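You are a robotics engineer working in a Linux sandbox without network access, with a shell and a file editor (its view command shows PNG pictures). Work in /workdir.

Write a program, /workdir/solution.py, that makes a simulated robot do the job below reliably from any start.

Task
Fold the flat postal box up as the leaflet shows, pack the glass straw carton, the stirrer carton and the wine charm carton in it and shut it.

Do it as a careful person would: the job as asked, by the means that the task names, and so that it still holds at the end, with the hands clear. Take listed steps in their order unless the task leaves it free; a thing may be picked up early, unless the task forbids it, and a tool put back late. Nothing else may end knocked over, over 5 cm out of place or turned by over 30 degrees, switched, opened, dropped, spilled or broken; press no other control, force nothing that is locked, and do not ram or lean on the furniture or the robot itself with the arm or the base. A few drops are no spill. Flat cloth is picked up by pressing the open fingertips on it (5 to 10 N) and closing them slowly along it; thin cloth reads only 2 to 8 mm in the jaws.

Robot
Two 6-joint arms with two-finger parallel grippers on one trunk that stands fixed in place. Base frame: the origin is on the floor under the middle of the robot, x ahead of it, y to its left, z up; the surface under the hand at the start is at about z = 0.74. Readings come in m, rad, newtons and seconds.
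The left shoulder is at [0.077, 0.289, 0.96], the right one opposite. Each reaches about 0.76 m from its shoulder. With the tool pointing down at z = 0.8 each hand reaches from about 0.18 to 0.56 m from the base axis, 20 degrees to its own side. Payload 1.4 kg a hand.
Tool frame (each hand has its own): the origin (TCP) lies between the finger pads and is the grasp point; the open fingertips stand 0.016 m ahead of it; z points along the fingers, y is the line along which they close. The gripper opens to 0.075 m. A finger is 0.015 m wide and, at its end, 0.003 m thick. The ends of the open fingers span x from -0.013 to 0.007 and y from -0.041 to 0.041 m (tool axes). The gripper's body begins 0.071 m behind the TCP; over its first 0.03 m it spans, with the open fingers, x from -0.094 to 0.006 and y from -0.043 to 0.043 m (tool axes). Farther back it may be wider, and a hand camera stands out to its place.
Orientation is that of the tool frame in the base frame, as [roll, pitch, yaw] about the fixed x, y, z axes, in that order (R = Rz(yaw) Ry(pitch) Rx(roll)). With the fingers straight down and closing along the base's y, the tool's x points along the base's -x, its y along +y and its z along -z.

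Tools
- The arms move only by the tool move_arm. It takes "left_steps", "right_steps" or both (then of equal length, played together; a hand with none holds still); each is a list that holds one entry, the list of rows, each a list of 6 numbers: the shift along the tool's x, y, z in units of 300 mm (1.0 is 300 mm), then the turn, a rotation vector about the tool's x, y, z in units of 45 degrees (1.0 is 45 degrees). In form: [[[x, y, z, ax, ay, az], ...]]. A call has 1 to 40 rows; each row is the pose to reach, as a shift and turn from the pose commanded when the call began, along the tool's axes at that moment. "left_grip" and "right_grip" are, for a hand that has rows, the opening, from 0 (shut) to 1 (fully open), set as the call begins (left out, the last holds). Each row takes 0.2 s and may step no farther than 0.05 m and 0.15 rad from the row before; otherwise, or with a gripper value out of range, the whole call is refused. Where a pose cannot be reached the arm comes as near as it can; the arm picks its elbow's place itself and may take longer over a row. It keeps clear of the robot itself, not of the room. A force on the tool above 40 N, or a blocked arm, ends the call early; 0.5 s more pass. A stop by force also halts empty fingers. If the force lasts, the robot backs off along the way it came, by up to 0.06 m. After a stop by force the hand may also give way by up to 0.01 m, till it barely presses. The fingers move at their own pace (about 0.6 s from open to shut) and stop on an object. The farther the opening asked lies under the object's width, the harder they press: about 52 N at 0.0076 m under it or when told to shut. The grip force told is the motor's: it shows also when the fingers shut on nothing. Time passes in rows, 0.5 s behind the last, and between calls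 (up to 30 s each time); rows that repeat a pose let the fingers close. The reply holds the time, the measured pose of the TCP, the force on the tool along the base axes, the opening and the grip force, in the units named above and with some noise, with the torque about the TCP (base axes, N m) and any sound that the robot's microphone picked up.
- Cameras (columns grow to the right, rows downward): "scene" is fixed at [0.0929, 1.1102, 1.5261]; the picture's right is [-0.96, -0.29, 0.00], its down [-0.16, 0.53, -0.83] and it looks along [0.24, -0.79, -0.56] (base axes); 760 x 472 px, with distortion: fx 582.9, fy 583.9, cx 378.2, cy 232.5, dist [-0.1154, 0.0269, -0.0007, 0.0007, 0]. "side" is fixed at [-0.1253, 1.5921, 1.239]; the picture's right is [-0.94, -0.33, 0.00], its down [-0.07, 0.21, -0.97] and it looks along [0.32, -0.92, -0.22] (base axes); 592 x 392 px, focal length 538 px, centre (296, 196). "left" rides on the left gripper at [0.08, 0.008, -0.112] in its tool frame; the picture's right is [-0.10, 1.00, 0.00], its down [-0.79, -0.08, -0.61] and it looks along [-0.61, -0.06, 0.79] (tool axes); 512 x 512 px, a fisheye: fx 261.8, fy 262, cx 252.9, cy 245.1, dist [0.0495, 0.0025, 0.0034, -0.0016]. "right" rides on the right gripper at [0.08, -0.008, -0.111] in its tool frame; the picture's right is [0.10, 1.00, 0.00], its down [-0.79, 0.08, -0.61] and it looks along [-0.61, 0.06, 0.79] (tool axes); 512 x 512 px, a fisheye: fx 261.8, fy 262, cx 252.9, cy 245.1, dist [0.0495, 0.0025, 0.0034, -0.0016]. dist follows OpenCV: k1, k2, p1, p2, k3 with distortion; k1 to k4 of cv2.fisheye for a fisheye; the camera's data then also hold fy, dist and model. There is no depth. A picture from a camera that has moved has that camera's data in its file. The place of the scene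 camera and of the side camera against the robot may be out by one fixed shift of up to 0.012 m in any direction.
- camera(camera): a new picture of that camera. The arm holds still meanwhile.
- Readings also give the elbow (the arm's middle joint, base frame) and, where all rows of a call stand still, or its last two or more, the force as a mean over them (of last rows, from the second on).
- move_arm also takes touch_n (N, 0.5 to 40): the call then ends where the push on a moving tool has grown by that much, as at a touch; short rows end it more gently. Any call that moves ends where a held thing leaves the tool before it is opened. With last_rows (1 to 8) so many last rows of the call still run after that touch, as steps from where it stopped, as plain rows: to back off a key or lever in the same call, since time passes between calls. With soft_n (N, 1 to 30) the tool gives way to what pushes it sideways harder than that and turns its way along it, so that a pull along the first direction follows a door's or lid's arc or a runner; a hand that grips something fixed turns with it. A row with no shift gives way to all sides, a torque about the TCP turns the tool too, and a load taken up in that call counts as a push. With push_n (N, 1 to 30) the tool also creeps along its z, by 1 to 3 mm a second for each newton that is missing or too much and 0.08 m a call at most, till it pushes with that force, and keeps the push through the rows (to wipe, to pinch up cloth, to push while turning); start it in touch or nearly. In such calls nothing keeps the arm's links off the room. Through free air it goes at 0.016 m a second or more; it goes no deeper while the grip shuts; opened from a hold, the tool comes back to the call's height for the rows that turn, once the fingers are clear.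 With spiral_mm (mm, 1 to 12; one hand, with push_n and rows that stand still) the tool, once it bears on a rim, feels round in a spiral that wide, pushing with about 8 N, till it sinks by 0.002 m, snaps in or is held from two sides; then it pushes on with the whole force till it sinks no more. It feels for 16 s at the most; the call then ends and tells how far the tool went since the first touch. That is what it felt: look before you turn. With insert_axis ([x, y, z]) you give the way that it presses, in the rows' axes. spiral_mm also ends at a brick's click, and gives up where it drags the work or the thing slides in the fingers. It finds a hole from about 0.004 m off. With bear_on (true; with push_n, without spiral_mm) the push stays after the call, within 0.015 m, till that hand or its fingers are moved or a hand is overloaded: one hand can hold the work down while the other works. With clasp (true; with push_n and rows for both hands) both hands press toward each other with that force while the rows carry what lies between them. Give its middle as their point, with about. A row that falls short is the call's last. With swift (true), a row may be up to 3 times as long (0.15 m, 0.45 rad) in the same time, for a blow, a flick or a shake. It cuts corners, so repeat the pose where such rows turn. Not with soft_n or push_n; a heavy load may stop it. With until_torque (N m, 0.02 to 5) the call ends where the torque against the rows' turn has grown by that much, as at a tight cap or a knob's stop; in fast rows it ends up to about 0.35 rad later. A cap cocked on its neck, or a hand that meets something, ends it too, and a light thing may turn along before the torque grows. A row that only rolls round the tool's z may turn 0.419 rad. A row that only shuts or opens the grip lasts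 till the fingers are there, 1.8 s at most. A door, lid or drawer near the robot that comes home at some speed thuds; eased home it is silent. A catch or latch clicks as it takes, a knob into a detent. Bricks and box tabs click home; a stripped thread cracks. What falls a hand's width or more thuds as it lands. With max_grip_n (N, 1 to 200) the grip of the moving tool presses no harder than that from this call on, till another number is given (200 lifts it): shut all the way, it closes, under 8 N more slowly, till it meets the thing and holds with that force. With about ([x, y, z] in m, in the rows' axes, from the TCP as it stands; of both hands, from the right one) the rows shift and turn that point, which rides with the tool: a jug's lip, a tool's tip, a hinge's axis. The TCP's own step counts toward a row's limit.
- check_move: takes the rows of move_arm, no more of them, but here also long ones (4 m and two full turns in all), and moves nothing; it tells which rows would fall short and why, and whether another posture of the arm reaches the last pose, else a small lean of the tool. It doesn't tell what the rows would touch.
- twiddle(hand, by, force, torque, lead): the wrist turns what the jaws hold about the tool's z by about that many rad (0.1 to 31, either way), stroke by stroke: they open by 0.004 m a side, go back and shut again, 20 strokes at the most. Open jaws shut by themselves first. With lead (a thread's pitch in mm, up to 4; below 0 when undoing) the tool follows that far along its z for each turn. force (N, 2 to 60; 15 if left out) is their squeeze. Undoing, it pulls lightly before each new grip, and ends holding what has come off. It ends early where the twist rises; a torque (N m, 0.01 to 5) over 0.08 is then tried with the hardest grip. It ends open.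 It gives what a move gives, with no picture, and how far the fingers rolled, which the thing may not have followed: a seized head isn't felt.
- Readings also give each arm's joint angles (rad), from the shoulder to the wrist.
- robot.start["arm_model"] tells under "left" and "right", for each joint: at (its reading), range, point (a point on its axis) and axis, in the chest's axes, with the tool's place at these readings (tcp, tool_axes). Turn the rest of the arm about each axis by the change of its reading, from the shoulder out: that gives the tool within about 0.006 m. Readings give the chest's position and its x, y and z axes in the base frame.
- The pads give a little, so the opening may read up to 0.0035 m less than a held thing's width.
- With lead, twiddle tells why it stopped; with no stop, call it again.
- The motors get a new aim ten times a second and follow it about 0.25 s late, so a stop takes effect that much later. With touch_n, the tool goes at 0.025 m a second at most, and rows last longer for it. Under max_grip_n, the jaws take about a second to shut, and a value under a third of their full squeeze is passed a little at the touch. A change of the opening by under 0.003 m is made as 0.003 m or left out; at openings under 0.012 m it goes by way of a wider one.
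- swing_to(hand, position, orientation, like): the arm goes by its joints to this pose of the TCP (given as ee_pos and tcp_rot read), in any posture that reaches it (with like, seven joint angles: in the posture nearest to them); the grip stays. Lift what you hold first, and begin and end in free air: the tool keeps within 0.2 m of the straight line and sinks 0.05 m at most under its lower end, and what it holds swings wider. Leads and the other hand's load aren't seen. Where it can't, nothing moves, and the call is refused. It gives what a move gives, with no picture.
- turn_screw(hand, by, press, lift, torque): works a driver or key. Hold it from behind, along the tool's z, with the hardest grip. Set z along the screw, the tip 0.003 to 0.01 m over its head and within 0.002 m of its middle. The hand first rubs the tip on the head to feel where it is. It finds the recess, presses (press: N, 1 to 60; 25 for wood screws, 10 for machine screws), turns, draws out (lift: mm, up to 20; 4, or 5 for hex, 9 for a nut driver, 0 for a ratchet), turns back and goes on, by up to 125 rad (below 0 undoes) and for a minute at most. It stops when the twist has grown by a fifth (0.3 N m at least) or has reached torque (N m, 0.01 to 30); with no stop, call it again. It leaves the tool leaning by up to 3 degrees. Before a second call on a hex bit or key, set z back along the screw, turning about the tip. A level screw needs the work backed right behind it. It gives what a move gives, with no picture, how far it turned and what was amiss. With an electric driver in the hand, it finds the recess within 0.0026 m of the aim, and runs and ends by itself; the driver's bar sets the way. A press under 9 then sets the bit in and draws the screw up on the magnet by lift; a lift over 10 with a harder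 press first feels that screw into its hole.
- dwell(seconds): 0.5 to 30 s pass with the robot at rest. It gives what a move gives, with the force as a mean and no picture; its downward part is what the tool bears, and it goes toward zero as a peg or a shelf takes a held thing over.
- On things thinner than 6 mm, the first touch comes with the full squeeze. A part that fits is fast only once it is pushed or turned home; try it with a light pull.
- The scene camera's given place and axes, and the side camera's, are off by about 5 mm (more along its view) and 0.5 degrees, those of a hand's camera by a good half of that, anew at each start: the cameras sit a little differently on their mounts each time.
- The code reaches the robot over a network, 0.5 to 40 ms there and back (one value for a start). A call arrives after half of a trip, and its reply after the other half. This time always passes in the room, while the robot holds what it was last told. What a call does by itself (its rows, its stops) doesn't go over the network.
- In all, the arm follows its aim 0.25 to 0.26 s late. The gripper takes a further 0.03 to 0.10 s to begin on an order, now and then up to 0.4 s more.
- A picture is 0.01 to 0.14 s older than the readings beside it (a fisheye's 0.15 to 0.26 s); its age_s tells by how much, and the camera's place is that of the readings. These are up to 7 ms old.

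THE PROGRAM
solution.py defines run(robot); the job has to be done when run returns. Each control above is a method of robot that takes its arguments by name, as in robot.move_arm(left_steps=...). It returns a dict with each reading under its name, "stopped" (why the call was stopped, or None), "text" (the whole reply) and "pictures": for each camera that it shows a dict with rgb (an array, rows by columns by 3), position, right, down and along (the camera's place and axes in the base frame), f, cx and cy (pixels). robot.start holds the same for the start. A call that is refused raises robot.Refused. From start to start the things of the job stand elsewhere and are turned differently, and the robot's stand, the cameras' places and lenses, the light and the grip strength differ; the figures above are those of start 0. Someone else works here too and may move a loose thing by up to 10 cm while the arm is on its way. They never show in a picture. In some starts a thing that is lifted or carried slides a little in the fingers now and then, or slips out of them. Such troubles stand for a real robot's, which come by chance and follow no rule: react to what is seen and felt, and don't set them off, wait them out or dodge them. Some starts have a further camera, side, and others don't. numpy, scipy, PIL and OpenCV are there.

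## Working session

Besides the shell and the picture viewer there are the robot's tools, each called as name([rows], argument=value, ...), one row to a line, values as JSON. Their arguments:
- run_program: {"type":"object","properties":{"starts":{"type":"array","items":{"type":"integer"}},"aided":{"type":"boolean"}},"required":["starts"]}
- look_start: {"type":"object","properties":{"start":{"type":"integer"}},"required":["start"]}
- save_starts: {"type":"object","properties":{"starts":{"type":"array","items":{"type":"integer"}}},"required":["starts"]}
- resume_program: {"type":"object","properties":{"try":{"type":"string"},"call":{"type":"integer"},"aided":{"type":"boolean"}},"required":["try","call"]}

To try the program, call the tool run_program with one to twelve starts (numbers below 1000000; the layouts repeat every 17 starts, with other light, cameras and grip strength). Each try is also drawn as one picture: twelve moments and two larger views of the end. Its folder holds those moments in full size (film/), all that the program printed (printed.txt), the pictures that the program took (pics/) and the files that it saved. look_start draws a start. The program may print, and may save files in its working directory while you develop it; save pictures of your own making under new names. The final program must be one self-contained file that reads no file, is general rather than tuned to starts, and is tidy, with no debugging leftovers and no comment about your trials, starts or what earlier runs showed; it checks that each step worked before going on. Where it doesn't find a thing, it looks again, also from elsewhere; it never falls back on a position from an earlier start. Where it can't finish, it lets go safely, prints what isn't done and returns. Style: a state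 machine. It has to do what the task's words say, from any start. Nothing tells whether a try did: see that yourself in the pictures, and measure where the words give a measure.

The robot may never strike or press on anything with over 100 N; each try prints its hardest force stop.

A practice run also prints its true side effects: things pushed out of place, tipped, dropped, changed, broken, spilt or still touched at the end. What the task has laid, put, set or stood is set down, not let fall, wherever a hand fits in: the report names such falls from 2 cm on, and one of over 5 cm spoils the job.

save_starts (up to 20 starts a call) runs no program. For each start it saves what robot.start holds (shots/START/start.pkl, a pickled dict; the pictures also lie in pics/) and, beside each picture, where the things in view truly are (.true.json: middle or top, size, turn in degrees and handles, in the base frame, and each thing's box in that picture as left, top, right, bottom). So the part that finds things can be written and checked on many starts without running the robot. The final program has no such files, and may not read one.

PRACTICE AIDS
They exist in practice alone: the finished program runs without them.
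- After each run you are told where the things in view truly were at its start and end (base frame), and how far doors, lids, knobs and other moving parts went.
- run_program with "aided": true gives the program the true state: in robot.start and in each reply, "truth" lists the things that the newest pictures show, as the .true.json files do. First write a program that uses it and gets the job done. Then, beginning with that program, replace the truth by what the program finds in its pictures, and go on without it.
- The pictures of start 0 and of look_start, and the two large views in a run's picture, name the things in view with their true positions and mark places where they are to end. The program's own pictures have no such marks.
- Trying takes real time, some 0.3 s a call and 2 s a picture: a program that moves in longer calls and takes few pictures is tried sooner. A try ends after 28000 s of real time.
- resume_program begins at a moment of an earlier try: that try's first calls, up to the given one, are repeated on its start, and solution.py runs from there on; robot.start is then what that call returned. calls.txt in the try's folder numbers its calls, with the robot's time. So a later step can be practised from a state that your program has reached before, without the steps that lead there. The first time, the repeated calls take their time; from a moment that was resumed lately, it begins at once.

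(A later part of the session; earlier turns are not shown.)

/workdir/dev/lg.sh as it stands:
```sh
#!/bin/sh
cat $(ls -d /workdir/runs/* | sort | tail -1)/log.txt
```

resume_program(try="070_start0", call=363, aided=true)

```text
start 0: the program ran to its end; ended at 985 s after 128 calls; force stops 0; side effects: none; picture: runs/074_start0/film.png
truly, at the start (base frame, m): flat postal box middle [0.393, 0.166, 0.741], turned -92.0 degrees; glass straw carton middle [0.25, -0.158, 0.753], turned 71.0 degrees; flat postal box inside top [0.395, 0.166, 0.743], turned -92.0 degrees; stirrer carton middle [0.319, -0.185, 0.753], turned 68.0 degrees; wine charm carton middle [0.387, -0.213, 0.754], turned 65.0 degrees; white order tray middle [0.319, -0.185, 0.746], turned 68.0 degrees; flat postal box front wall middle [0.29, 0.169, 0.741], turned to -0.0 degrees (shut 90.0, open 0.0); flat postal box wall top middle [0.26, 0.17, 0.741], turned to -0.0 degrees (shut 90.0, open 0.0); flat postal box right front ear middle [0.287, 0.041, 0.741], turned to -0.0 degrees (shut 90.0, open 0.0); flat postal box inner wall middle [0.231, 0.171, 0.741], turned to 0.0 degrees (shut 90.0, open 0.0); flat postal box right side middle [0.39, 0.038, 0.741], turned to 0.0 degrees (shut 90.0, open 0.0); flat postal box left front ear middle [0.295, 0.297, 0.741], turned to -0.0 degrees (shut 90.0, open 0.0); flat postal box back wall middle [0.497, 0.162, 0.741], turned to -0.0 degrees (shut 90.0, open 0.0); flat postal box left side middle [0.397, 0.294, 0.741], turned to 0.0 degrees (shut 90.0, open 0.0); flat postal box right back ear middle [0.492, 0.035, 0.741], turned to 0.0 degrees (shut 90.0, open 0.0); flat postal box left back ear middle [0.5, 0.29,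 0.741], turned to 0.0 degrees (shut 90.0, open 0.0)
truly, at the end (base frame, m): flat postal box middle [0.521, 0.134, 0.742], turned 72.0 degrees; glass straw carton middle [0.25, -0.158, 0.753], turned 71.0 degrees; flat postal box inside top [0.52, 0.134, 0.743], turned 72.0 degrees; stirrer carton middle [0.319, -0.185, 0.753], turned 68.0 degrees; wine charm carton middle [0.387, -0.213, 0.754], turned 65.0 degrees; flat postal box left lid wing middle [0.291, 0.086, 0.748], turned to 18.4 degrees (shut 90.0, open 0.0); flat postal box lid middle [0.33, 0.195, 0.741], turned to 0.1 degrees (shut 90.0, open 0.0); flat postal box lid flap middle [0.241, 0.224, 0.742], turned to 0.4 degrees (shut 90.0, open 0.0); flat postal box left back ear middle [0.431, 0.087, 0.768], turned to 92.2 degrees (shut 90.0, open 0.0); flat postal box back wall middle [0.423, 0.165, 0.742], turned to -0.2 degrees (shut 90.0, open 0.0); flat postal box left side middle [0.491, 0.037, 0.768], turned to 90.4 degrees (shut 90.0, open 0.0); flat postal box right lid wing middle [0.362, 0.306, 0.75], turned to 24.6 degrees (shut 90.0, open 0.0); flat postal box right back ear middle [0.476, 0.224, 0.768], turned to 95.5 degrees (shut 90.0, open 0.0); white order tray middle [0.319, -0.185, 0.746], turned 68.0 degrees; flat postal box left front ear middle [0.569, 0.043, 0.768], turned to 89.6 degrees (shut 90.0, open 0.0); flat postal box right side middle [0.552, 0.231, 0.768], turned to 89.7 degrees (shut 90.0, open 0.0)
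truly, parts that move: flat postal box front wall turns from 90 (shut) to 0 (open) degrees: -0 at the start, -0 to 89.6 on the way, 89.6 at the end; flat postal box wall top turns from 90 (shut) to 0 (open) degrees: -0 at the start, -0 to 80.5 on the way, 80.4 at the end; flat postal box right front ear turns from 90 (shut) to 0 (open) degrees: -0 at the start, -0 to -0 on the way, -0 at the end; flat postal box inner wall turns from 90 (shut) to 0 (open) degrees: 0 at the start, 0 to 98.8 on the way, 98.8 at the end; flat postal box right side turns from 90 (shut) to 0 (open) degrees: 0 at the start, 0 to 89.8 on the way, 89.7 at the end; flat postal box left front ear turns from 90 (shut) to 0 (open) degrees: -0 at the start, -0 to 89.6 on the way, 89.6 at the end; flat postal box back wall turns from 90 (shut) to 0 (open) degrees: -0 at the start, -0.4 to -0 on the way, -0.2 at the end; flat postal box left side turns from 90 (shut) to 0 (open) degrees: 0 at the start, 0 to 90.5 on the way, 90.4 at the end
```

```bash
cd /workdir/dev; ./lg.sh | grep -v sync | sed 's/ r[-0-9]* p/ p/g' | cut -c1-560
```

```text
jaw rw left (0, 1, 0) 39 N 25
rest 0 a 24 [0 w66.7 p6 G4] 0/67[1 w65.3 p5 G14] 3/67[6 w65.2 p5 G13] 7/67[9 w65.0 p5 G12] 11/67[13 w64.8 p5 G11] 15/66[17 w64.4 p5 G8] 20/66[22 w64.0 p4 G7] 25/65[4 w15.0 p9 G0] held [4 w66.9 p5 G0]
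free t=781 | box -1 -0 2 1 0 lb=93 rb=96 rw=4
rest 4 a 24 [5 w68.9 p3 G4] 4/69[6 w67.0 p3 G12] 8/69[11 w66.7 p3 G10] 11/69[15 w66.5 p3 G9] 15/68[19 w66.0 p3 G16] 20/68[23 w65.6 p3 G12] 25/68[28 w64.9 p3 G9] 31/67[33 w62.5 p4 G7] 37/66[39 w60.7 p4 G7] 43/65[36 w46.0 p13 G3] held [18 w65.8 p12 G0]
free t=806 | box -2 3 2 1 0 T=80 lb=92 rb=96 rw=18
rest 18 a 26 [18 w72.2 p3 G3] 18/72[20 w66.5 p3 G13] 21/72[24 w66.0 p4 G10] 26/71[28 w65.5 p3 G8] 30/71[32 w63.8 p4 G9] held [20 w67.2 p4 G0]
free t=824 | box 1 -1 2 -0 0 lb=92 rb=96 rw=19
rest 19 a 26 [19 w68.2 p4 G8] 19/68[19 w68.1 p3 G8] 22/68[23 w67.5 p3 G13] 26/67[28 w67.0 p3 G11] 30/67[32 w66.3 p2 G7] 35/66[37 w65.2 p3 G10] 41/65[42 w62.7 p4 G8] 47/64[48 w60.8 p4 G7] 54/62[46 w44.1 p16 G6] held [24 w66.0 p16 G0]
free t=848 | box -3 5 2 2 0 lb=92 rb=96 rw=24
rest 24 a 28 [24 w68.9 p3 G3] 24/69[25 w66.3 p4 G7] 27/68[29 w65.5 p4 G12] 31/68[33 w64.8 p4 G8] 35/67[38 w63.7 p4 G12] 41/66[44 w61.2 p5 G8] 47/65[49 w59.6 p5 G9] 53/63[51 w50.2 p11 G3] held [25 w66.4 p11 G0]
free t=871 | box -1 2 2 1 0 lb=92 rb=96 rw=25
call 429
jaw lw left (0, -1, -12) 27 N 25
rest 0 a 24 [0 w66.8 p5 G4] 0/67[0 w64.4 p6 G8] 3/67[3 w64.3 p6 G8] 7/67[7 w64.2 p6 G7] 11/67[11 w63.2 p6 G11] 15/66[15 w62.9 p6 G10] 20/66[18 w61.1 p3 G10] 26/66[23 w60.7 p3 G8] 32/65[28 w55.3 p6 G6] held [8 w66.3 p3 G0]
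free t=898 | box -2 -6 2 -0 0 lb=92 rb=96 lw=8 rw=25
rest 8 a 24 [9 w64.3 p7 G5] 8/64[9 w61.6 p9 G7] 11/64[12 w61.2 p9 G14] 15/64[15 w60.9 p9 G12] 19/64[18 w60.7 p8 G11] 23/63[23 w60.3 p8 G8] 28/63[28 w58.5 p9 G8] 33/62[32 w55.5 p11 G8] held [11 w66.4 p9 G0]
free t=920 | box -1 -1 2 -0 0 lb=92 rb=96 lw=11 rw=25
rest 11 a 25 [11 w67.5 p4 G3] 11/67[11 w65.1 p5 G9] 14/67[15 w64.9 p5 G7] 18/67[19 w62.8 p7 G11] 22/67[22 w62.5 p7 G10] 26/66[27 w62.0 p7 G7] 32/66[32 w60.5 p7 G9] 37/65[37 w58.6 p8 G8] held [14 w66.5 p7 G0]
free t=942 | box -0 0 2 0 0 lb=92 rb=96 lw=14 rw=25
rest 14 a 25 [14 w64.0 p8 G5] 14/64[14 w61.6 p10 G8] 17/64[18 w59.5 p11 G12] 20/63[21 w59.3 p11 G10] 24/63[24 w59.0 p10 G9] 28/63[29 w56.3 p12 G9] held [14 w66.3 p9 G0]
free t=962 | box -0 -2 2 0 0 lb=92 rb=96 lw=14 rw=25
rest 14 a 25 [15 w64.4 p7 G6] 14/64[15 w61.9 p9 G8] 17/64[18 w61.6 p9 G11] 21/64[22 w59.5 p10 G10] 25/63[26 w59.1 p11 G8] 29/63[30 w57.7 p11 G10] 35/62[35 w57.2 p11 G6] 40/62[39 w55.6 p11 G7] 46/60[45 w53.7 p12 G7] held [18 w66.5 p12 G0]
free t=985 | box 1 2 2 0 0 lb=92 rb=96 lw=18 rw=25
call 491
calls 491
```

```bash
cd /workdir/dev; wc -l *.py; cat mk.sh; cat kin.py arm.py model.py
```

```text
    24 arm.py
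    21 cal1.py
    17 cal2.py
    42 cal3.py
    47 cal4.py
    15 cal5.py
    39 cal6.py
     1 calfix.py
    34 cam.py
     6 e1.py
    81 fit.py
    74 hw.py
   124 hw2.py
    67 kin.py
    33 model.py
    36 off.py
   242 ops.py
    16 ortho.py
   389 plan.py
    10 plot.py
    14 show.py
    32 space.py
    12 t1.py
    11 t10.py
    12 t11.py
     6 t12.py
    15 t13.py
     7 t14.py
     7 t15.py
     3 t2.py
     7 t3.py
     8 t4.py
    19 t5.py
    10 t6.py
    12 t7.py
     4 t8.py
    21 t9.py
    29 util.py
    19 view.py
  1566 total
#!/bin/sh
cd /workdir/dev; cat kin.py arm.py calfix.py model.py space.py hw2.py plan.py ops.py "$@" > ../solution.py
import numpy as np
import cv2
from itertools import product
from functools import partial, lru_cache
from scipy.spatial.transform import Rotation as Rot

def rotvec(v):
    v = np.asarray(v, float); a = np.linalg.norm(v)
    if a < 1e-12: return np.eye(3)
    k = v / a; K = np.array([[0,-k[2],k[1]],[k[2],0,-k[0]],[-k[1],k[0],0]])
    return np.eye(3) + np.sin(a)*K + (1-np.cos(a))*K@K
def logrot(R): return Rot.from_matrix(R).as_rotvec()
def rx(d): return rotvec([np.radians(d),0,0])
def ry(d): return rotvec([0,np.radians(d),0])
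def rz(d): return rotvec([0,0,np.radians(d)])
def pose(p, R=None):
    T = np.eye(4); T[:3,3] = p
    if R is not None: T[:3,:3] = R
    return T
def inv(T):
    return pose(-T[:3,:3].T@T[:3,3], T[:3,:3].T)
def app(T,P): return np.asarray(P,float)@T[:3,:3].T+T[:3,3]
def unit(v):
    v = np.asarray(v, float); return v/np.linalg.norm(v)
def frame(z, x):
    z = unit(z); x = np.asarray(x,float); x = unit(x - z*(x@z))
    return np.column_stack([x, np.cross(z,x), z])
def rpy(R): return Rot.from_matrix(R).as_euler('xyz')
def from_rpy(a): return Rot.from_euler('xyz', a).as_matrix()
DOWN=frame([0,0,-1],[-1,0,0])
SIDE={'left':1,'right':-1}
LIM=np.array([[-2.58,3.01],[-1.535,2.059],[0.035,3.054],[-1.535,1.535],[0.035,3.106],[-2.059,2.059]])
R0=np.array([[0,0,1.],[0,1,0],[-1,0,0]])
def ik(hand,T):
    """joint angles (6) as read, and margin to limits (rad); margin<0: unreachable"""
    s=SIDE[hand]; R=T[:3,:3]
    W=T[:3,3]-R@np.array([0.044,0,0.1663])-np.array([0.06,0.3*s,0.96])
    a1=np.arctan2(W[1],W[0]); c,n=np.cos(a1),np.sin(a1)
    M=np.array([[c,n,0],[-n,c,0],[0,0,1]])@R@R0.T
    phi=np.arctan2(-M[2,0],M[0,0]); a5=np.arcsin(np.clip(M[1,0],-1,1)); a6=np.arctan2(-M[1,2],M[1,1])
    if phi<-np.pi/2: phi+=2*np.pi
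    r=np.hypot(W[0],W[1])-0.02-0.074*np.cos(phi); z=W[2]+0.074*np.sin(phi)
    L1,L2,g=0.264,np.hypot(0.245,0.06),np.arctan2(0.06,0.245)
    d=np.hypot(r,z); ce=(d*d-L1*L1-L2*L2)/(2*L1*L2)
    e=np.arccos(np.clip(ce,-1,1))
    q2=np.arctan2(r,z)-np.arctan2(L2*np.sin(e),L1+L2*np.cos(e)); q3=e+g
    q4=phi-q2-q3+np.pi/2
    q=np.array([-s*a1,q2,q3,q4,np.pi/2+s*a5,-s*a6])
    m=min((q-LIM[:,0]).min(),(LIM[:,1]-q).min(),(L1+L2-0.009-d)*10)
    return q,m
def links(hand,q):
    """shoulder, elbow, wrist pitch, wrist centre, tool pose"""
    s=SIDE[hand]; A=rotvec([0,0,-s*q[0]]); p0=np.array([0.06,0.3*s,0.96])+A@[0.02,0,0]
    p1=p0+A@rotvec([0,q[1],0])@[0,0,0.264]
    B=A@rotvec([0,q[1]+q[2]-np.pi/2,0]); p2=p1+B@[0.245,0,0.06]
    C=B@rotvec([0,q[3],0]); p3=p2+C@[0.074,0,0]
    R=C@rotvec([0,0,s*(q[4]-np.pi/2)])@rotvec([-s*q[5],0,0])@R0
    return p0,p1,p2,p3,pose(p3+R@[0.044,0,0.1663],R),C
CAM_R=np.array([[0,1,0],[-0.7915,0,-0.6112],[-0.6112,0,0.7915]])
def look_pose(cam_pos, target, down):
    al=unit(np.array(target,float)-cam_pos); rt=unit(np.cross(down,al)); dn=np.cross(al,rt)
    R=np.column_stack([rt,dn,al])@CAM_R; u,_,vt=np.linalg.svd(R); R=u@vt
    return pose(np.array(cam_pos)-R@np.array([0.08,0,-0.112]),R)
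def jac(hand,q):
    s=SIDE[hand]; p0,p1,p2,p3,T,C=links(hand,q); y=C[:,1]
    ax=np.array([[0,0,-s],y,y,y,s*C[:,2],-s*T[:3,2]]); pt=np.array([[0.06,0.3*s,0.96],p0,p1,p2,p3,p3])
    return np.vstack([np.cross(ax,T[:3,3]-pt).T,ax.T])
# ---- how the real arm differs from its readings
STIFF=np.array([80,80,80,11,10.5,10.])                 # N m per rad of command ahead of the joint
DRAG=np.array([4.5,12.5,9.,8.,8.5,6.])*1e-3          # rad by which a joint trails its command
FLEX=np.array([1.5,0.7,0.7,4.3,2.8,3.])*1e-3         # rad per N m that the readings do not show
PLAY=np.array([3.3,0.6,0.,0.2,1.1,0.4])*1e-3         # rad of backlash
ARM_MEAN=np.r_[np.zeros(6),0,0,-0.002,-0.002,-0.015,0,np.zeros(6)]
ARM_SIGMA=np.r_[0.008,0.014,0.01,0.033,0.026,0.03,0.009,0.003,0.003,0.004,0.005,0.002,0.003,0.002,0.003,[0.005]*3]
def small(d): return pose(d[:3],rotvec(d[3:]))
def weight_torque(h,q):
    p0,p1,p2,p3,T,C=links(h,q); y=C[:,1]; s=SIDE[h]
    m=np.array([1.3,0.9,0.45,0.35,0.65]); c=np.array([(p0+p1)/2,(p1+p2)/2,(p2+p3)/2,p3+T[:3,2]*0.02,app(T,[-0.038,0,-0.09])])
    out=[0.]
    for j,(a,p) in enumerate(zip((y,y,y,s*C[:,2],-s*T[:3,2]),(p0,p1,p2,p3,p3))):
        d=m[j:]@(c[j:]-p)*9.81; out.append(a[1]*d[0]-a[0]*d[1])
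    return np.array(out)
def bent(h,q,sense,tau=0.):
    return q+FLEX*(weight_torque(h,q)-tau)-PLAY*sense
def real_pose(h,x,q):
    o=np.array([0.06,0.3*SIDE[h],0.96]); R=rotvec(x[9:12])
    return pose(o+x[6:9]-R@o,R)@links(h,q+x[:6])[4]
def joints_for(h,x,T):
    o=np.array([0.06,0.3*SIDE[h],0.96]); R=rotvec(x[9:12])
    q,_=ik(h,inv(pose(o+x[6:9]-R@o,R))@T)
    return q-x[:6]
# ---- the blank: u toward the lid, v to the left, w up; hinge lines at mid thickness
CARD=0.003
def _mirror(pts): return [(u,-v) for u,v in pts][::-1]
def _sym(half): return half+_mirror(half)
_ear=[(0.0732,0.1035),(0.132,0.1035),(0.132,0.1425),(0.112,0.1535),(0.0732,0.1535)]
_fear=[(-u,v) for u,v in _ear][::-1]
_side=[(-0.0732,0.1015),(0.0732,0.1015),(0.0732,0.1548),(-0.0732,0.1548)]
_wing=[(0.134,0.097),(0.266,0.097),(0.249,0.142),(0.187,0.142),(0.171,0.135),(0.156,0.125),(0.143,0.112)]
# name: parent, hinge point, hinge axis, outline
PANELS={
 'floor':(None,None,None,_sym([(0.0766,0.1015),(-0.0766,0.1015)])),
 'L':('floor',(0,0.1015),(1,0),_side),'R':('floor',(0,-0.1015),(-1,0),_mirror(_side)),
 'lf':('L',(-0.0732,0),(0,1),_fear),'rf':('R',(-0.0732,0),(0,1),_mirror(_fear)),
 'lb':('L',(0.0732,0),(0,-1),_ear),'rb':('R',(0.0732,0),(0,-1),_mirror(_ear)),
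 'F':('floor',(-0.0766,0),(0,1),_sym([(-0.0766,0.1025),(-0.1296,0.1025)])),
 'T':('F',(-0.1296,0),(0,1),_sym([(-0.1296,0.0985),(-0.1363,0.0985)])),
 'I':('T',(-0.1363,0),(0,1),_sym([(-0.1363,0.0985),(-0.188,0.0975),(-0.188,0.074),(-0.191,0.072),(-0.191,0.042),(-0.188,0.040)])),
 'B':('floor',(0.0766,0),(0,-1),_sym([(0.1297,0.1015),(0.0766,0.1015)])),
 'D':('B',(0.1297,0),(0,-1),_sym([(0.273,0.097),(0.1297,0.097)])),
 'lw':('D',(0,0.097),(1,0),_wing),'rw':('D',(0,-0.097),(-1,0),_mirror(_wing)),
 'P':('D',(0.273,0),(0,-1),_sym([(0.318,0.078),(0.273,0.090)])),
}
def panel_poses(ang):
    """box-frame pose of each panel's flat coordinates for hinge angles in degrees"""
    return _poses(tuple(ang.get(n,0.) for n in PANELS))
@lru_cache(2000)
def _poses(values):
    out={}; ang=dict(zip(PANELS,values))
    for n,(parent,pt,ax,_) in PANELS.items():
        if parent is None: out[n]=np.eye(4); continue
        R=rotvec(np.array([*ax,0.])*np.radians(ang.get(n,0.))); p=np.array([*pt,CARD/2])
        out[n]=out[parent]@pose(p-R@p,R)
    return out
```

```bash
cd /workdir/dev; cat space.py hw2.py
```

```text
# ---- room for the arms: each arm is a set of balls, everything else a set of blocks
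def _hand_balls():
    out=[]
    for z,t,x0,n in ((0.013,0.003,-0.005,2),(0.0,0.005,-0.016,2),(-0.018,0.009,-0.031,3),(-0.038,0.016,-0.048,4),(-0.056,0.024,-0.05,3)):
        out+=[(x,s*t/2,z,t/2,s) for x in np.linspace(x0+t/2,0.007-t/2,n) for s in (1,-1)]
    out+=[(x,y,-0.085,0.019,0) for x in (-0.078,-0.044,-0.01) for y in (-0.028,0,0.028)]
    out+=[(-0.044,0,-0.12,0.033,0),(-0.044,0,-0.16,0.036,0),(0.01,0,-0.122,0.012,0),(0.04,0,-0.122,0.012,0),(0.085,0,-0.118,0.024,0)]
    return np.array(out)
HAND=_hand_balls()
FINGERS=int((HAND[:,4]!=0).sum())
RADII=np.r_[HAND[:,3],0.035,0.036,0.04,[0.036]*5,[0.045]*4]
def balls(h,q,opening):
    p0,p1,p2,p3,T,C=links(h,q); P=HAND[:,:3].copy(); P[:,1]+=HAND[:,4]*opening/2
    k=np.linspace(0.15,0.95,5)[:,None]; up=p1+0.03*unit(p1-(p0+p2)/2)
    return np.vstack([app(T,P),p3+C[:,2]*0.05,(p2+p3)/2+C[:,2]*0.03,p2,p2+(up-p2)*k,p1+(p0-p1)*np.linspace(0,0.6,4)[:,None]])
def block(T,lo,hi):
    lo,hi=np.array(lo,float),np.array(hi,float)
    return inv(T@pose((lo+hi)/2)),(hi-lo)/2
def panel_blocks(B,ang,skip=()):
    return [block(B@T,[*np.min(PANELS[n][3],0),0],[*np.max(PANELS[n][3],0),CARD]) for n,T in panel_poses(ang).items() if n not in skip]
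def gaps(P,blocks):
    """how far each ball is from the nearest block"""
    if not blocks: return np.ones(len(P))
    I=np.array([b[0] for b in blocks]); half=np.array([b[1] for b in blocks])
    d=np.abs(P@I[:,:3,:3].transpose(0,2,1)+I[:,None,:3,3])-half[:,None]
    return (np.linalg.norm(np.maximum(d,0),axis=2)+np.minimum(d.max(2),0)).min(0)-RADII[:len(P)]
def apart(P,Q):
    return (np.linalg.norm(P[:,None]-Q,axis=2)-RADII[:,None]-RADII).min()
SLAB=[block(np.eye(4),[-0.2,-0.5,0.83],[0.15,0.5,0.895])]
def lean(azimuth,tilt,roll=0):
    """fingers down, then pointing by `tilt` toward `azimuth`; `roll` turns the jaws"""
    return rz(azimuth)@ry(-tilt)@rz(roll)@DOWN
import pickle,re
LOG=open('log.txt','w') if 'NOLOG' not in globals() else None
def log(*a): print(*a,file=LOG,flush=True)
np.set_printoptions(precision=4,suppress=True,linewidth=200)
TIP=np.array([0,0,0.015]); TABLE=0.74; UP=np.array([0,0,1.])
def meas(r,h): return pose(r[h+'_ee_pos'],from_rpy(r[h+'_tcp_rot']))
class Way:
    """the tool's point `at` stands at p with the axes R and pushes with F"""
    def __init__(s,p,R,F=(0,0,0),at=TIP,M=(0,0,0)):
        s.p,s.R,s.F,s.at,s.M=np.array(p,float),R,np.array(F,float),np.array(at,float),np.array(M,float)
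    @property
    def T(s): return pose(s.p-s.R@s.at,s.R)
    def within(s,B): return Way(app(B,s.p),B[:3,:3]@s.R,B[:3,:3]@s.F,s.at,B[:3,:3]@s.M)
    def shifted(s,d,F=(0,0,0)): return Way(s.p+d,s.R,F,s.at)
def mix(a,b,t):
    pa=app(a.T,b.at); Ma=a.M+np.cross(a.p-pa,a.F)
    return Way(pa+(b.p-pa)*t,rotvec(logrot(b.R@a.R.T)*t)@a.R,a.F+(b.F-a.F)*t,b.at,Ma+(b.M-Ma)*t)
def between(a,b,step,ang):
    pa=app(a.T,b.at); w=logrot(b.R@a.R.T)
    ramp=1. if np.linalg.norm(a.F)<1.5 and np.linalg.norm(b.F)<4.5 else 2.5
    n=int(np.ceil(max(1,np.linalg.norm(b.p-pa)/step,np.linalg.norm(b.T[:3,3]-a.T[:3,3])/0.03,np.linalg.norm(w)/ang,np.linalg.norm(b.F-a.F)/ramp)-1e-6))
    return [mix(a,b,t) for t in np.arange(1,n+1)/n]
class Halt(Exception): pass
class Bot:
    def __init__(s,robot,cal):
        s.angles=true_angles(robot.start.get('truth')); s.calls=0; s.adrift=set(SIDE); s.ang={}; s.robot=robot; s.r=robot.start; s.rec=[]; s.x={h:np.array(cal[h]) for h in SIDE}; s.truth=s.r.get('truth')
        s.cmd={h:meas(s.r,h) for h in SIDE}; s.sense={h:np.zeros(6) for h in SIDE}; s.tau={h:np.zeros(6) for h in SIDE}
        s.q={h:s.read(h) for h in SIDE}; s.way={h:Way(app(s.T(h),TIP),s.T(h)[:3,:3]) for h in SIDE}; s.grip={h:1. for h in SIDE}
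    def read(s,h): return ik(h,meas(s.r,h))[0]
    def T(s,h): return real_pose(h,s.x[h],bent(h,s.read(h),s.sense[h],s.tau[h]))
    def at(s,h): return app(s.T(h),s.way[h].at)
    def push(s,h):
        q=s.read(h); tau=STIFF*(ik(h,s.cmd[h])[0]-q-DRAG*s.sense[h]); J=jac(h,q); T=meas(s.r,h)
        Jp=J[:3]+np.cross(J[3:].T,T[:3,:3]@s.way[h].at).T; w=1/(STIFF*DRAG)
        return np.linalg.lstsq(Jp.T*w[:,None],tau*w,rcond=None)[0]
    def note(s,r,tag=''):
        s.r=r; s.truth=r.get('truth') or s.truth; s.angles.update(true_angles(s.truth))
        s.calls+=1; s.rec.append(dict(tag=tag,call=s.calls,tau=dict(s.tau),way={h:vars(w) for h,w in s.way.items()},grip=dict(s.grip),ang=dict(s.ang),cmd=dict(s.cmd),q=dict(s.q),sense=dict(s.sense),r={k:v for k,v in r.items() if k!='pictures'}))
    def save(s): pickle.dump(s.rec,open('rec.pkl','wb'))
    def command(s,h,w,sense=None):
        q=joints_for(h,s.x[h],w.T); tau=jac(h,q).T@np.r_[w.F,np.cross(w.R@w.at,w.F)+w.M]
        q=q-FLEX*(weight_torque(h,q)-tau)
        s.sense[h]=np.clip(s.sense[h]+((q-s.q[h])/0.002 if sense is None else sense),-1,1); s.q[h]=q; s.tau[h]=tau; s.way[h]=w
        return links(h,q+(DRAG+PLAY)*s.sense[h]+tau/STIFF)[4]
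    def swing(s,h,w):
        T=s.command(h,w); s.cmd[h]=T
        s.note(s.robot.swing_to(hand=h,position=list(T[:3,3]),orientation=list(rpy(T[:3,:3])),like=s.r[h+'_joint angles']),'swing'); s.adrift.discard(h)
    def move(s,paths,grips={},step=0.025,ang=0.1,tag='',carry=False,sense=None,**kw):
        cmds={}
        for h,ws in paths.items():
            ws=[s.way[h]]+(ws if isinstance(ws,list) else [ws]); cmds[h]=[]; last=s.cmd[h]
            for w in [w for a,b in zip(ws,ws[1:]) for w in between(a,b,step,ang)]:
                T=s.command(h,w,sense); D=inv(last)@T; v=logrot(D[:3,:3]); n=int(max(np.linalg.norm(D[:3,3])/0.048,np.linalg.norm(v)/0.145))+1
                cmds[h]+=[last@pose(D[:3,3]*t,rotvec(v*t)) for t in np.arange(1,n+1)/n]; last=T
        n=max(map(len,cmds.values())); cmds={h:c+[c[-1]]*(n-len(c)) for h,c in cmds.items()}; grips=dict(grips)
        while n:
            a={}; held=dict(s.cmd)
            for h,c in cmds.items():
                I=inv(s.cmd[h]); s.cmd[h]=c[:40][-1]
                a[h+'_steps']=[[np.r_[D[:3,3]/0.3,logrot(D[:3,:3])/(np.pi/4)].tolist() for D in (I@T for T in c[:40])]]
                if h in grips: a[h+'_grip']=s.grip[h]=grips.pop(h)
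            r=s.robot.move_arm(**a,**kw); s.note(r,tag); done=40
            why=r['stopped'] or [f'{k}: {r[k]}' for k in r if 'reach' in k]
            if why: s.adrift=set(SIDE)
            if why and not r['stopped']:
                log('(',str(why)[-110:],')')
                if all(float(d)<0.02 and float(t)<0.12 for d,t in re.findall(r'short by ([\d.]+) m and ([\d.]+) rad',str(why))): why=None
            if 'left the tool' in str(why) and not carry:
                done=min(int(re.search(r'row (\d+)',why)[1]),n)-1; log('(slip stop)'); rest={}
                for h in SIDE:
                    c=cmds[h][done:] if h in cmds else [held[h]]*(n-done); s.cmd[h]=meas(r,h); D=inv(s.cmd[h])@c[0]
                    rest[h]=[s.cmd[h]@pose(D[:3,3]*t,rotvec(logrot(D[:3,:3])*t)) for t in (0.25,0.5,0.75)]+c
                cmds=rest; n+=3-done; continue
            if why:
                for h in SIDE:
                    if 'now the measured' in str(why): s.resync(h)
                raise Halt(f'{tag} {why}')
            cmds={h:c[40:] for h,c in cmds.items()}; n=max(n-40,0)
    def resync(s,h):
        s.cmd[h]=meas(s.r,h); s.tau[h]=np.zeros(6); T=s.T(h); s.way[h]=Way(app(T,TIP),T[:3,:3]); s.q[h]=s.read(h)
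    def let_go(s,h,opening=1.,**kw):
        r=s.robot.move_arm(**{h+'_steps':[[[0.]*6]*3],h+'_grip':opening},**kw); s.note(r,'open'); s.grip[h]=opening
        if r['stopped'] and 'now the measured' in r['stopped']:
            for k in SIDE: s.resync(k)
            raise Halt(r['stopped'])
    def wait(s,t): s.note(s.robot.dwell(seconds=t),'dwell')
    def pic(s,c,name=None):
        r=s.robot.camera(camera=c); s.calls+=1; p=r['pictures'][c]; s.truth=r.get('truth')
        if name: pickle.dump(dict(p=p,truth=s.truth,r={k:v for k,v in s.r.items() if k!='pictures'},cmd=s.cmd,sense=s.sense,tau=s.tau,x=s.x),open(name+'.pkl','wb'))
        return p
SHORT={'front wall':'F','wall top':'T','inner wall':'I','left side':'L','right side':'R','left front ear':'lf','right front ear':'rf','left back ear':'lb','right back ear':'rb','back wall':'B','lid':'D','left lid wing':'lw','right lid wing':'rw','lid flap':'P'}
def true_angles(truth): return {SHORT[t['name'][16:]]:t['now'] for t in truth or [] if 'now' in t and t['name'][16:] in SHORT}
def angles(truth):
    d=true_angles(truth); return ' '.join(f'{k}={d[k]:.0f}' for k in globals().get('SHOW',SHORT.values()) if k in d and abs(d[k])>0.6)
def true_box(truth):
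    T={t['name']:t for t in truth}; b=T['flat postal box']; P=[(0,0)];Q=[b['centre'][:2]]
    for n,p in {'left side':(0,0.1015),'right side':(0,-0.1015),'front wall':(-0.0766,0),'back wall':(0.0766,0)}.items():
        if 'flat postal box '+n in T: P.append(p);Q.append(T['flat postal box '+n]['pivot'][:2])
    P=np.array(P)@[1,1j];Q=np.array(Q)@[1,1j]; a=np.radians(b['yaw']+90)
    if len(P)>3: a=np.angle(((Q-Q.mean())*np.conj(P-P.mean())).sum())
    c=Q.mean()-np.exp(1j*a)*P.mean()
    return pose([c.real,c.imag,TABLE],rz(np.degrees(a)))
def report(b,B,tag,hs=('left',)):
    r=b.r; o=f'{tag} t={r["time"]:.0f}'; ii=lambda v:' '.join(f'{x:.0f}' for x in v)
    for h in hs:
        o+=f' | {h[0]} ({ii(app(inv(B),b.at(h))*1e3)}) e({ii((b.at(h)-b.way[h].p)@B[:3,:3]*1e3)}) F({ii(b.push(h)@B[:3,:3])}) g{r[h+"_opening"]*1e3:.0f}'
    bx=[t for t in b.truth or [] if t['name']=='flat postal box']
    if bx: o+=f' | box {ii(app(inv(B),bx[0]["centre"])*1e3)} {(bx[0]["yaw"]+90-np.degrees(np.arctan2(B[1,0],B[0,0]))+180)%360-180:.0f} {bx[0].get("tilt")}'
    o+=' '+angles(b.truth)
    for k in r:
        if 'sound' in k or 'hear' in k: o+=f' {k}:{r[k]}'
    log(o)
def run(robot):
    p=np.array(robot.start['left_ee_pos']); st=globals().get('START') or min({'0':0.3169,'13':0.2718,'9':0.2532}.items(),key=lambda kv:abs(kv[1]-p[0]))[0]
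    b=Bot(robot,{h:CAL[st,h] for h in SIDE})
    if 'RESUME' in globals():
        import glob
        R=pickle.load(open(glob.glob(f'/workdir/runs/{RESUME[0]:03d}_*/rec.pkl')[0],'rb')); k=[k for k in R if k['call']<=RESUME[1]][-1]; b.calls=RESUME[1]
        b.cmd,b.q,b.sense,b.tau,b.grip,b.ang=(k[n] for n in ('cmd','q','sense','tau','grip','ang')); b.way={h:Way(**w) for h,w in k['way'].items()}; b.truth=b.truth or k['r']['truth']
    try: experiment(b)
    except Halt as e: log("HALT",e)
    except Exception:
        import traceback; log(traceback.format_exc()[-700:])
    finally: b.save(); log('calls',b.calls)
```

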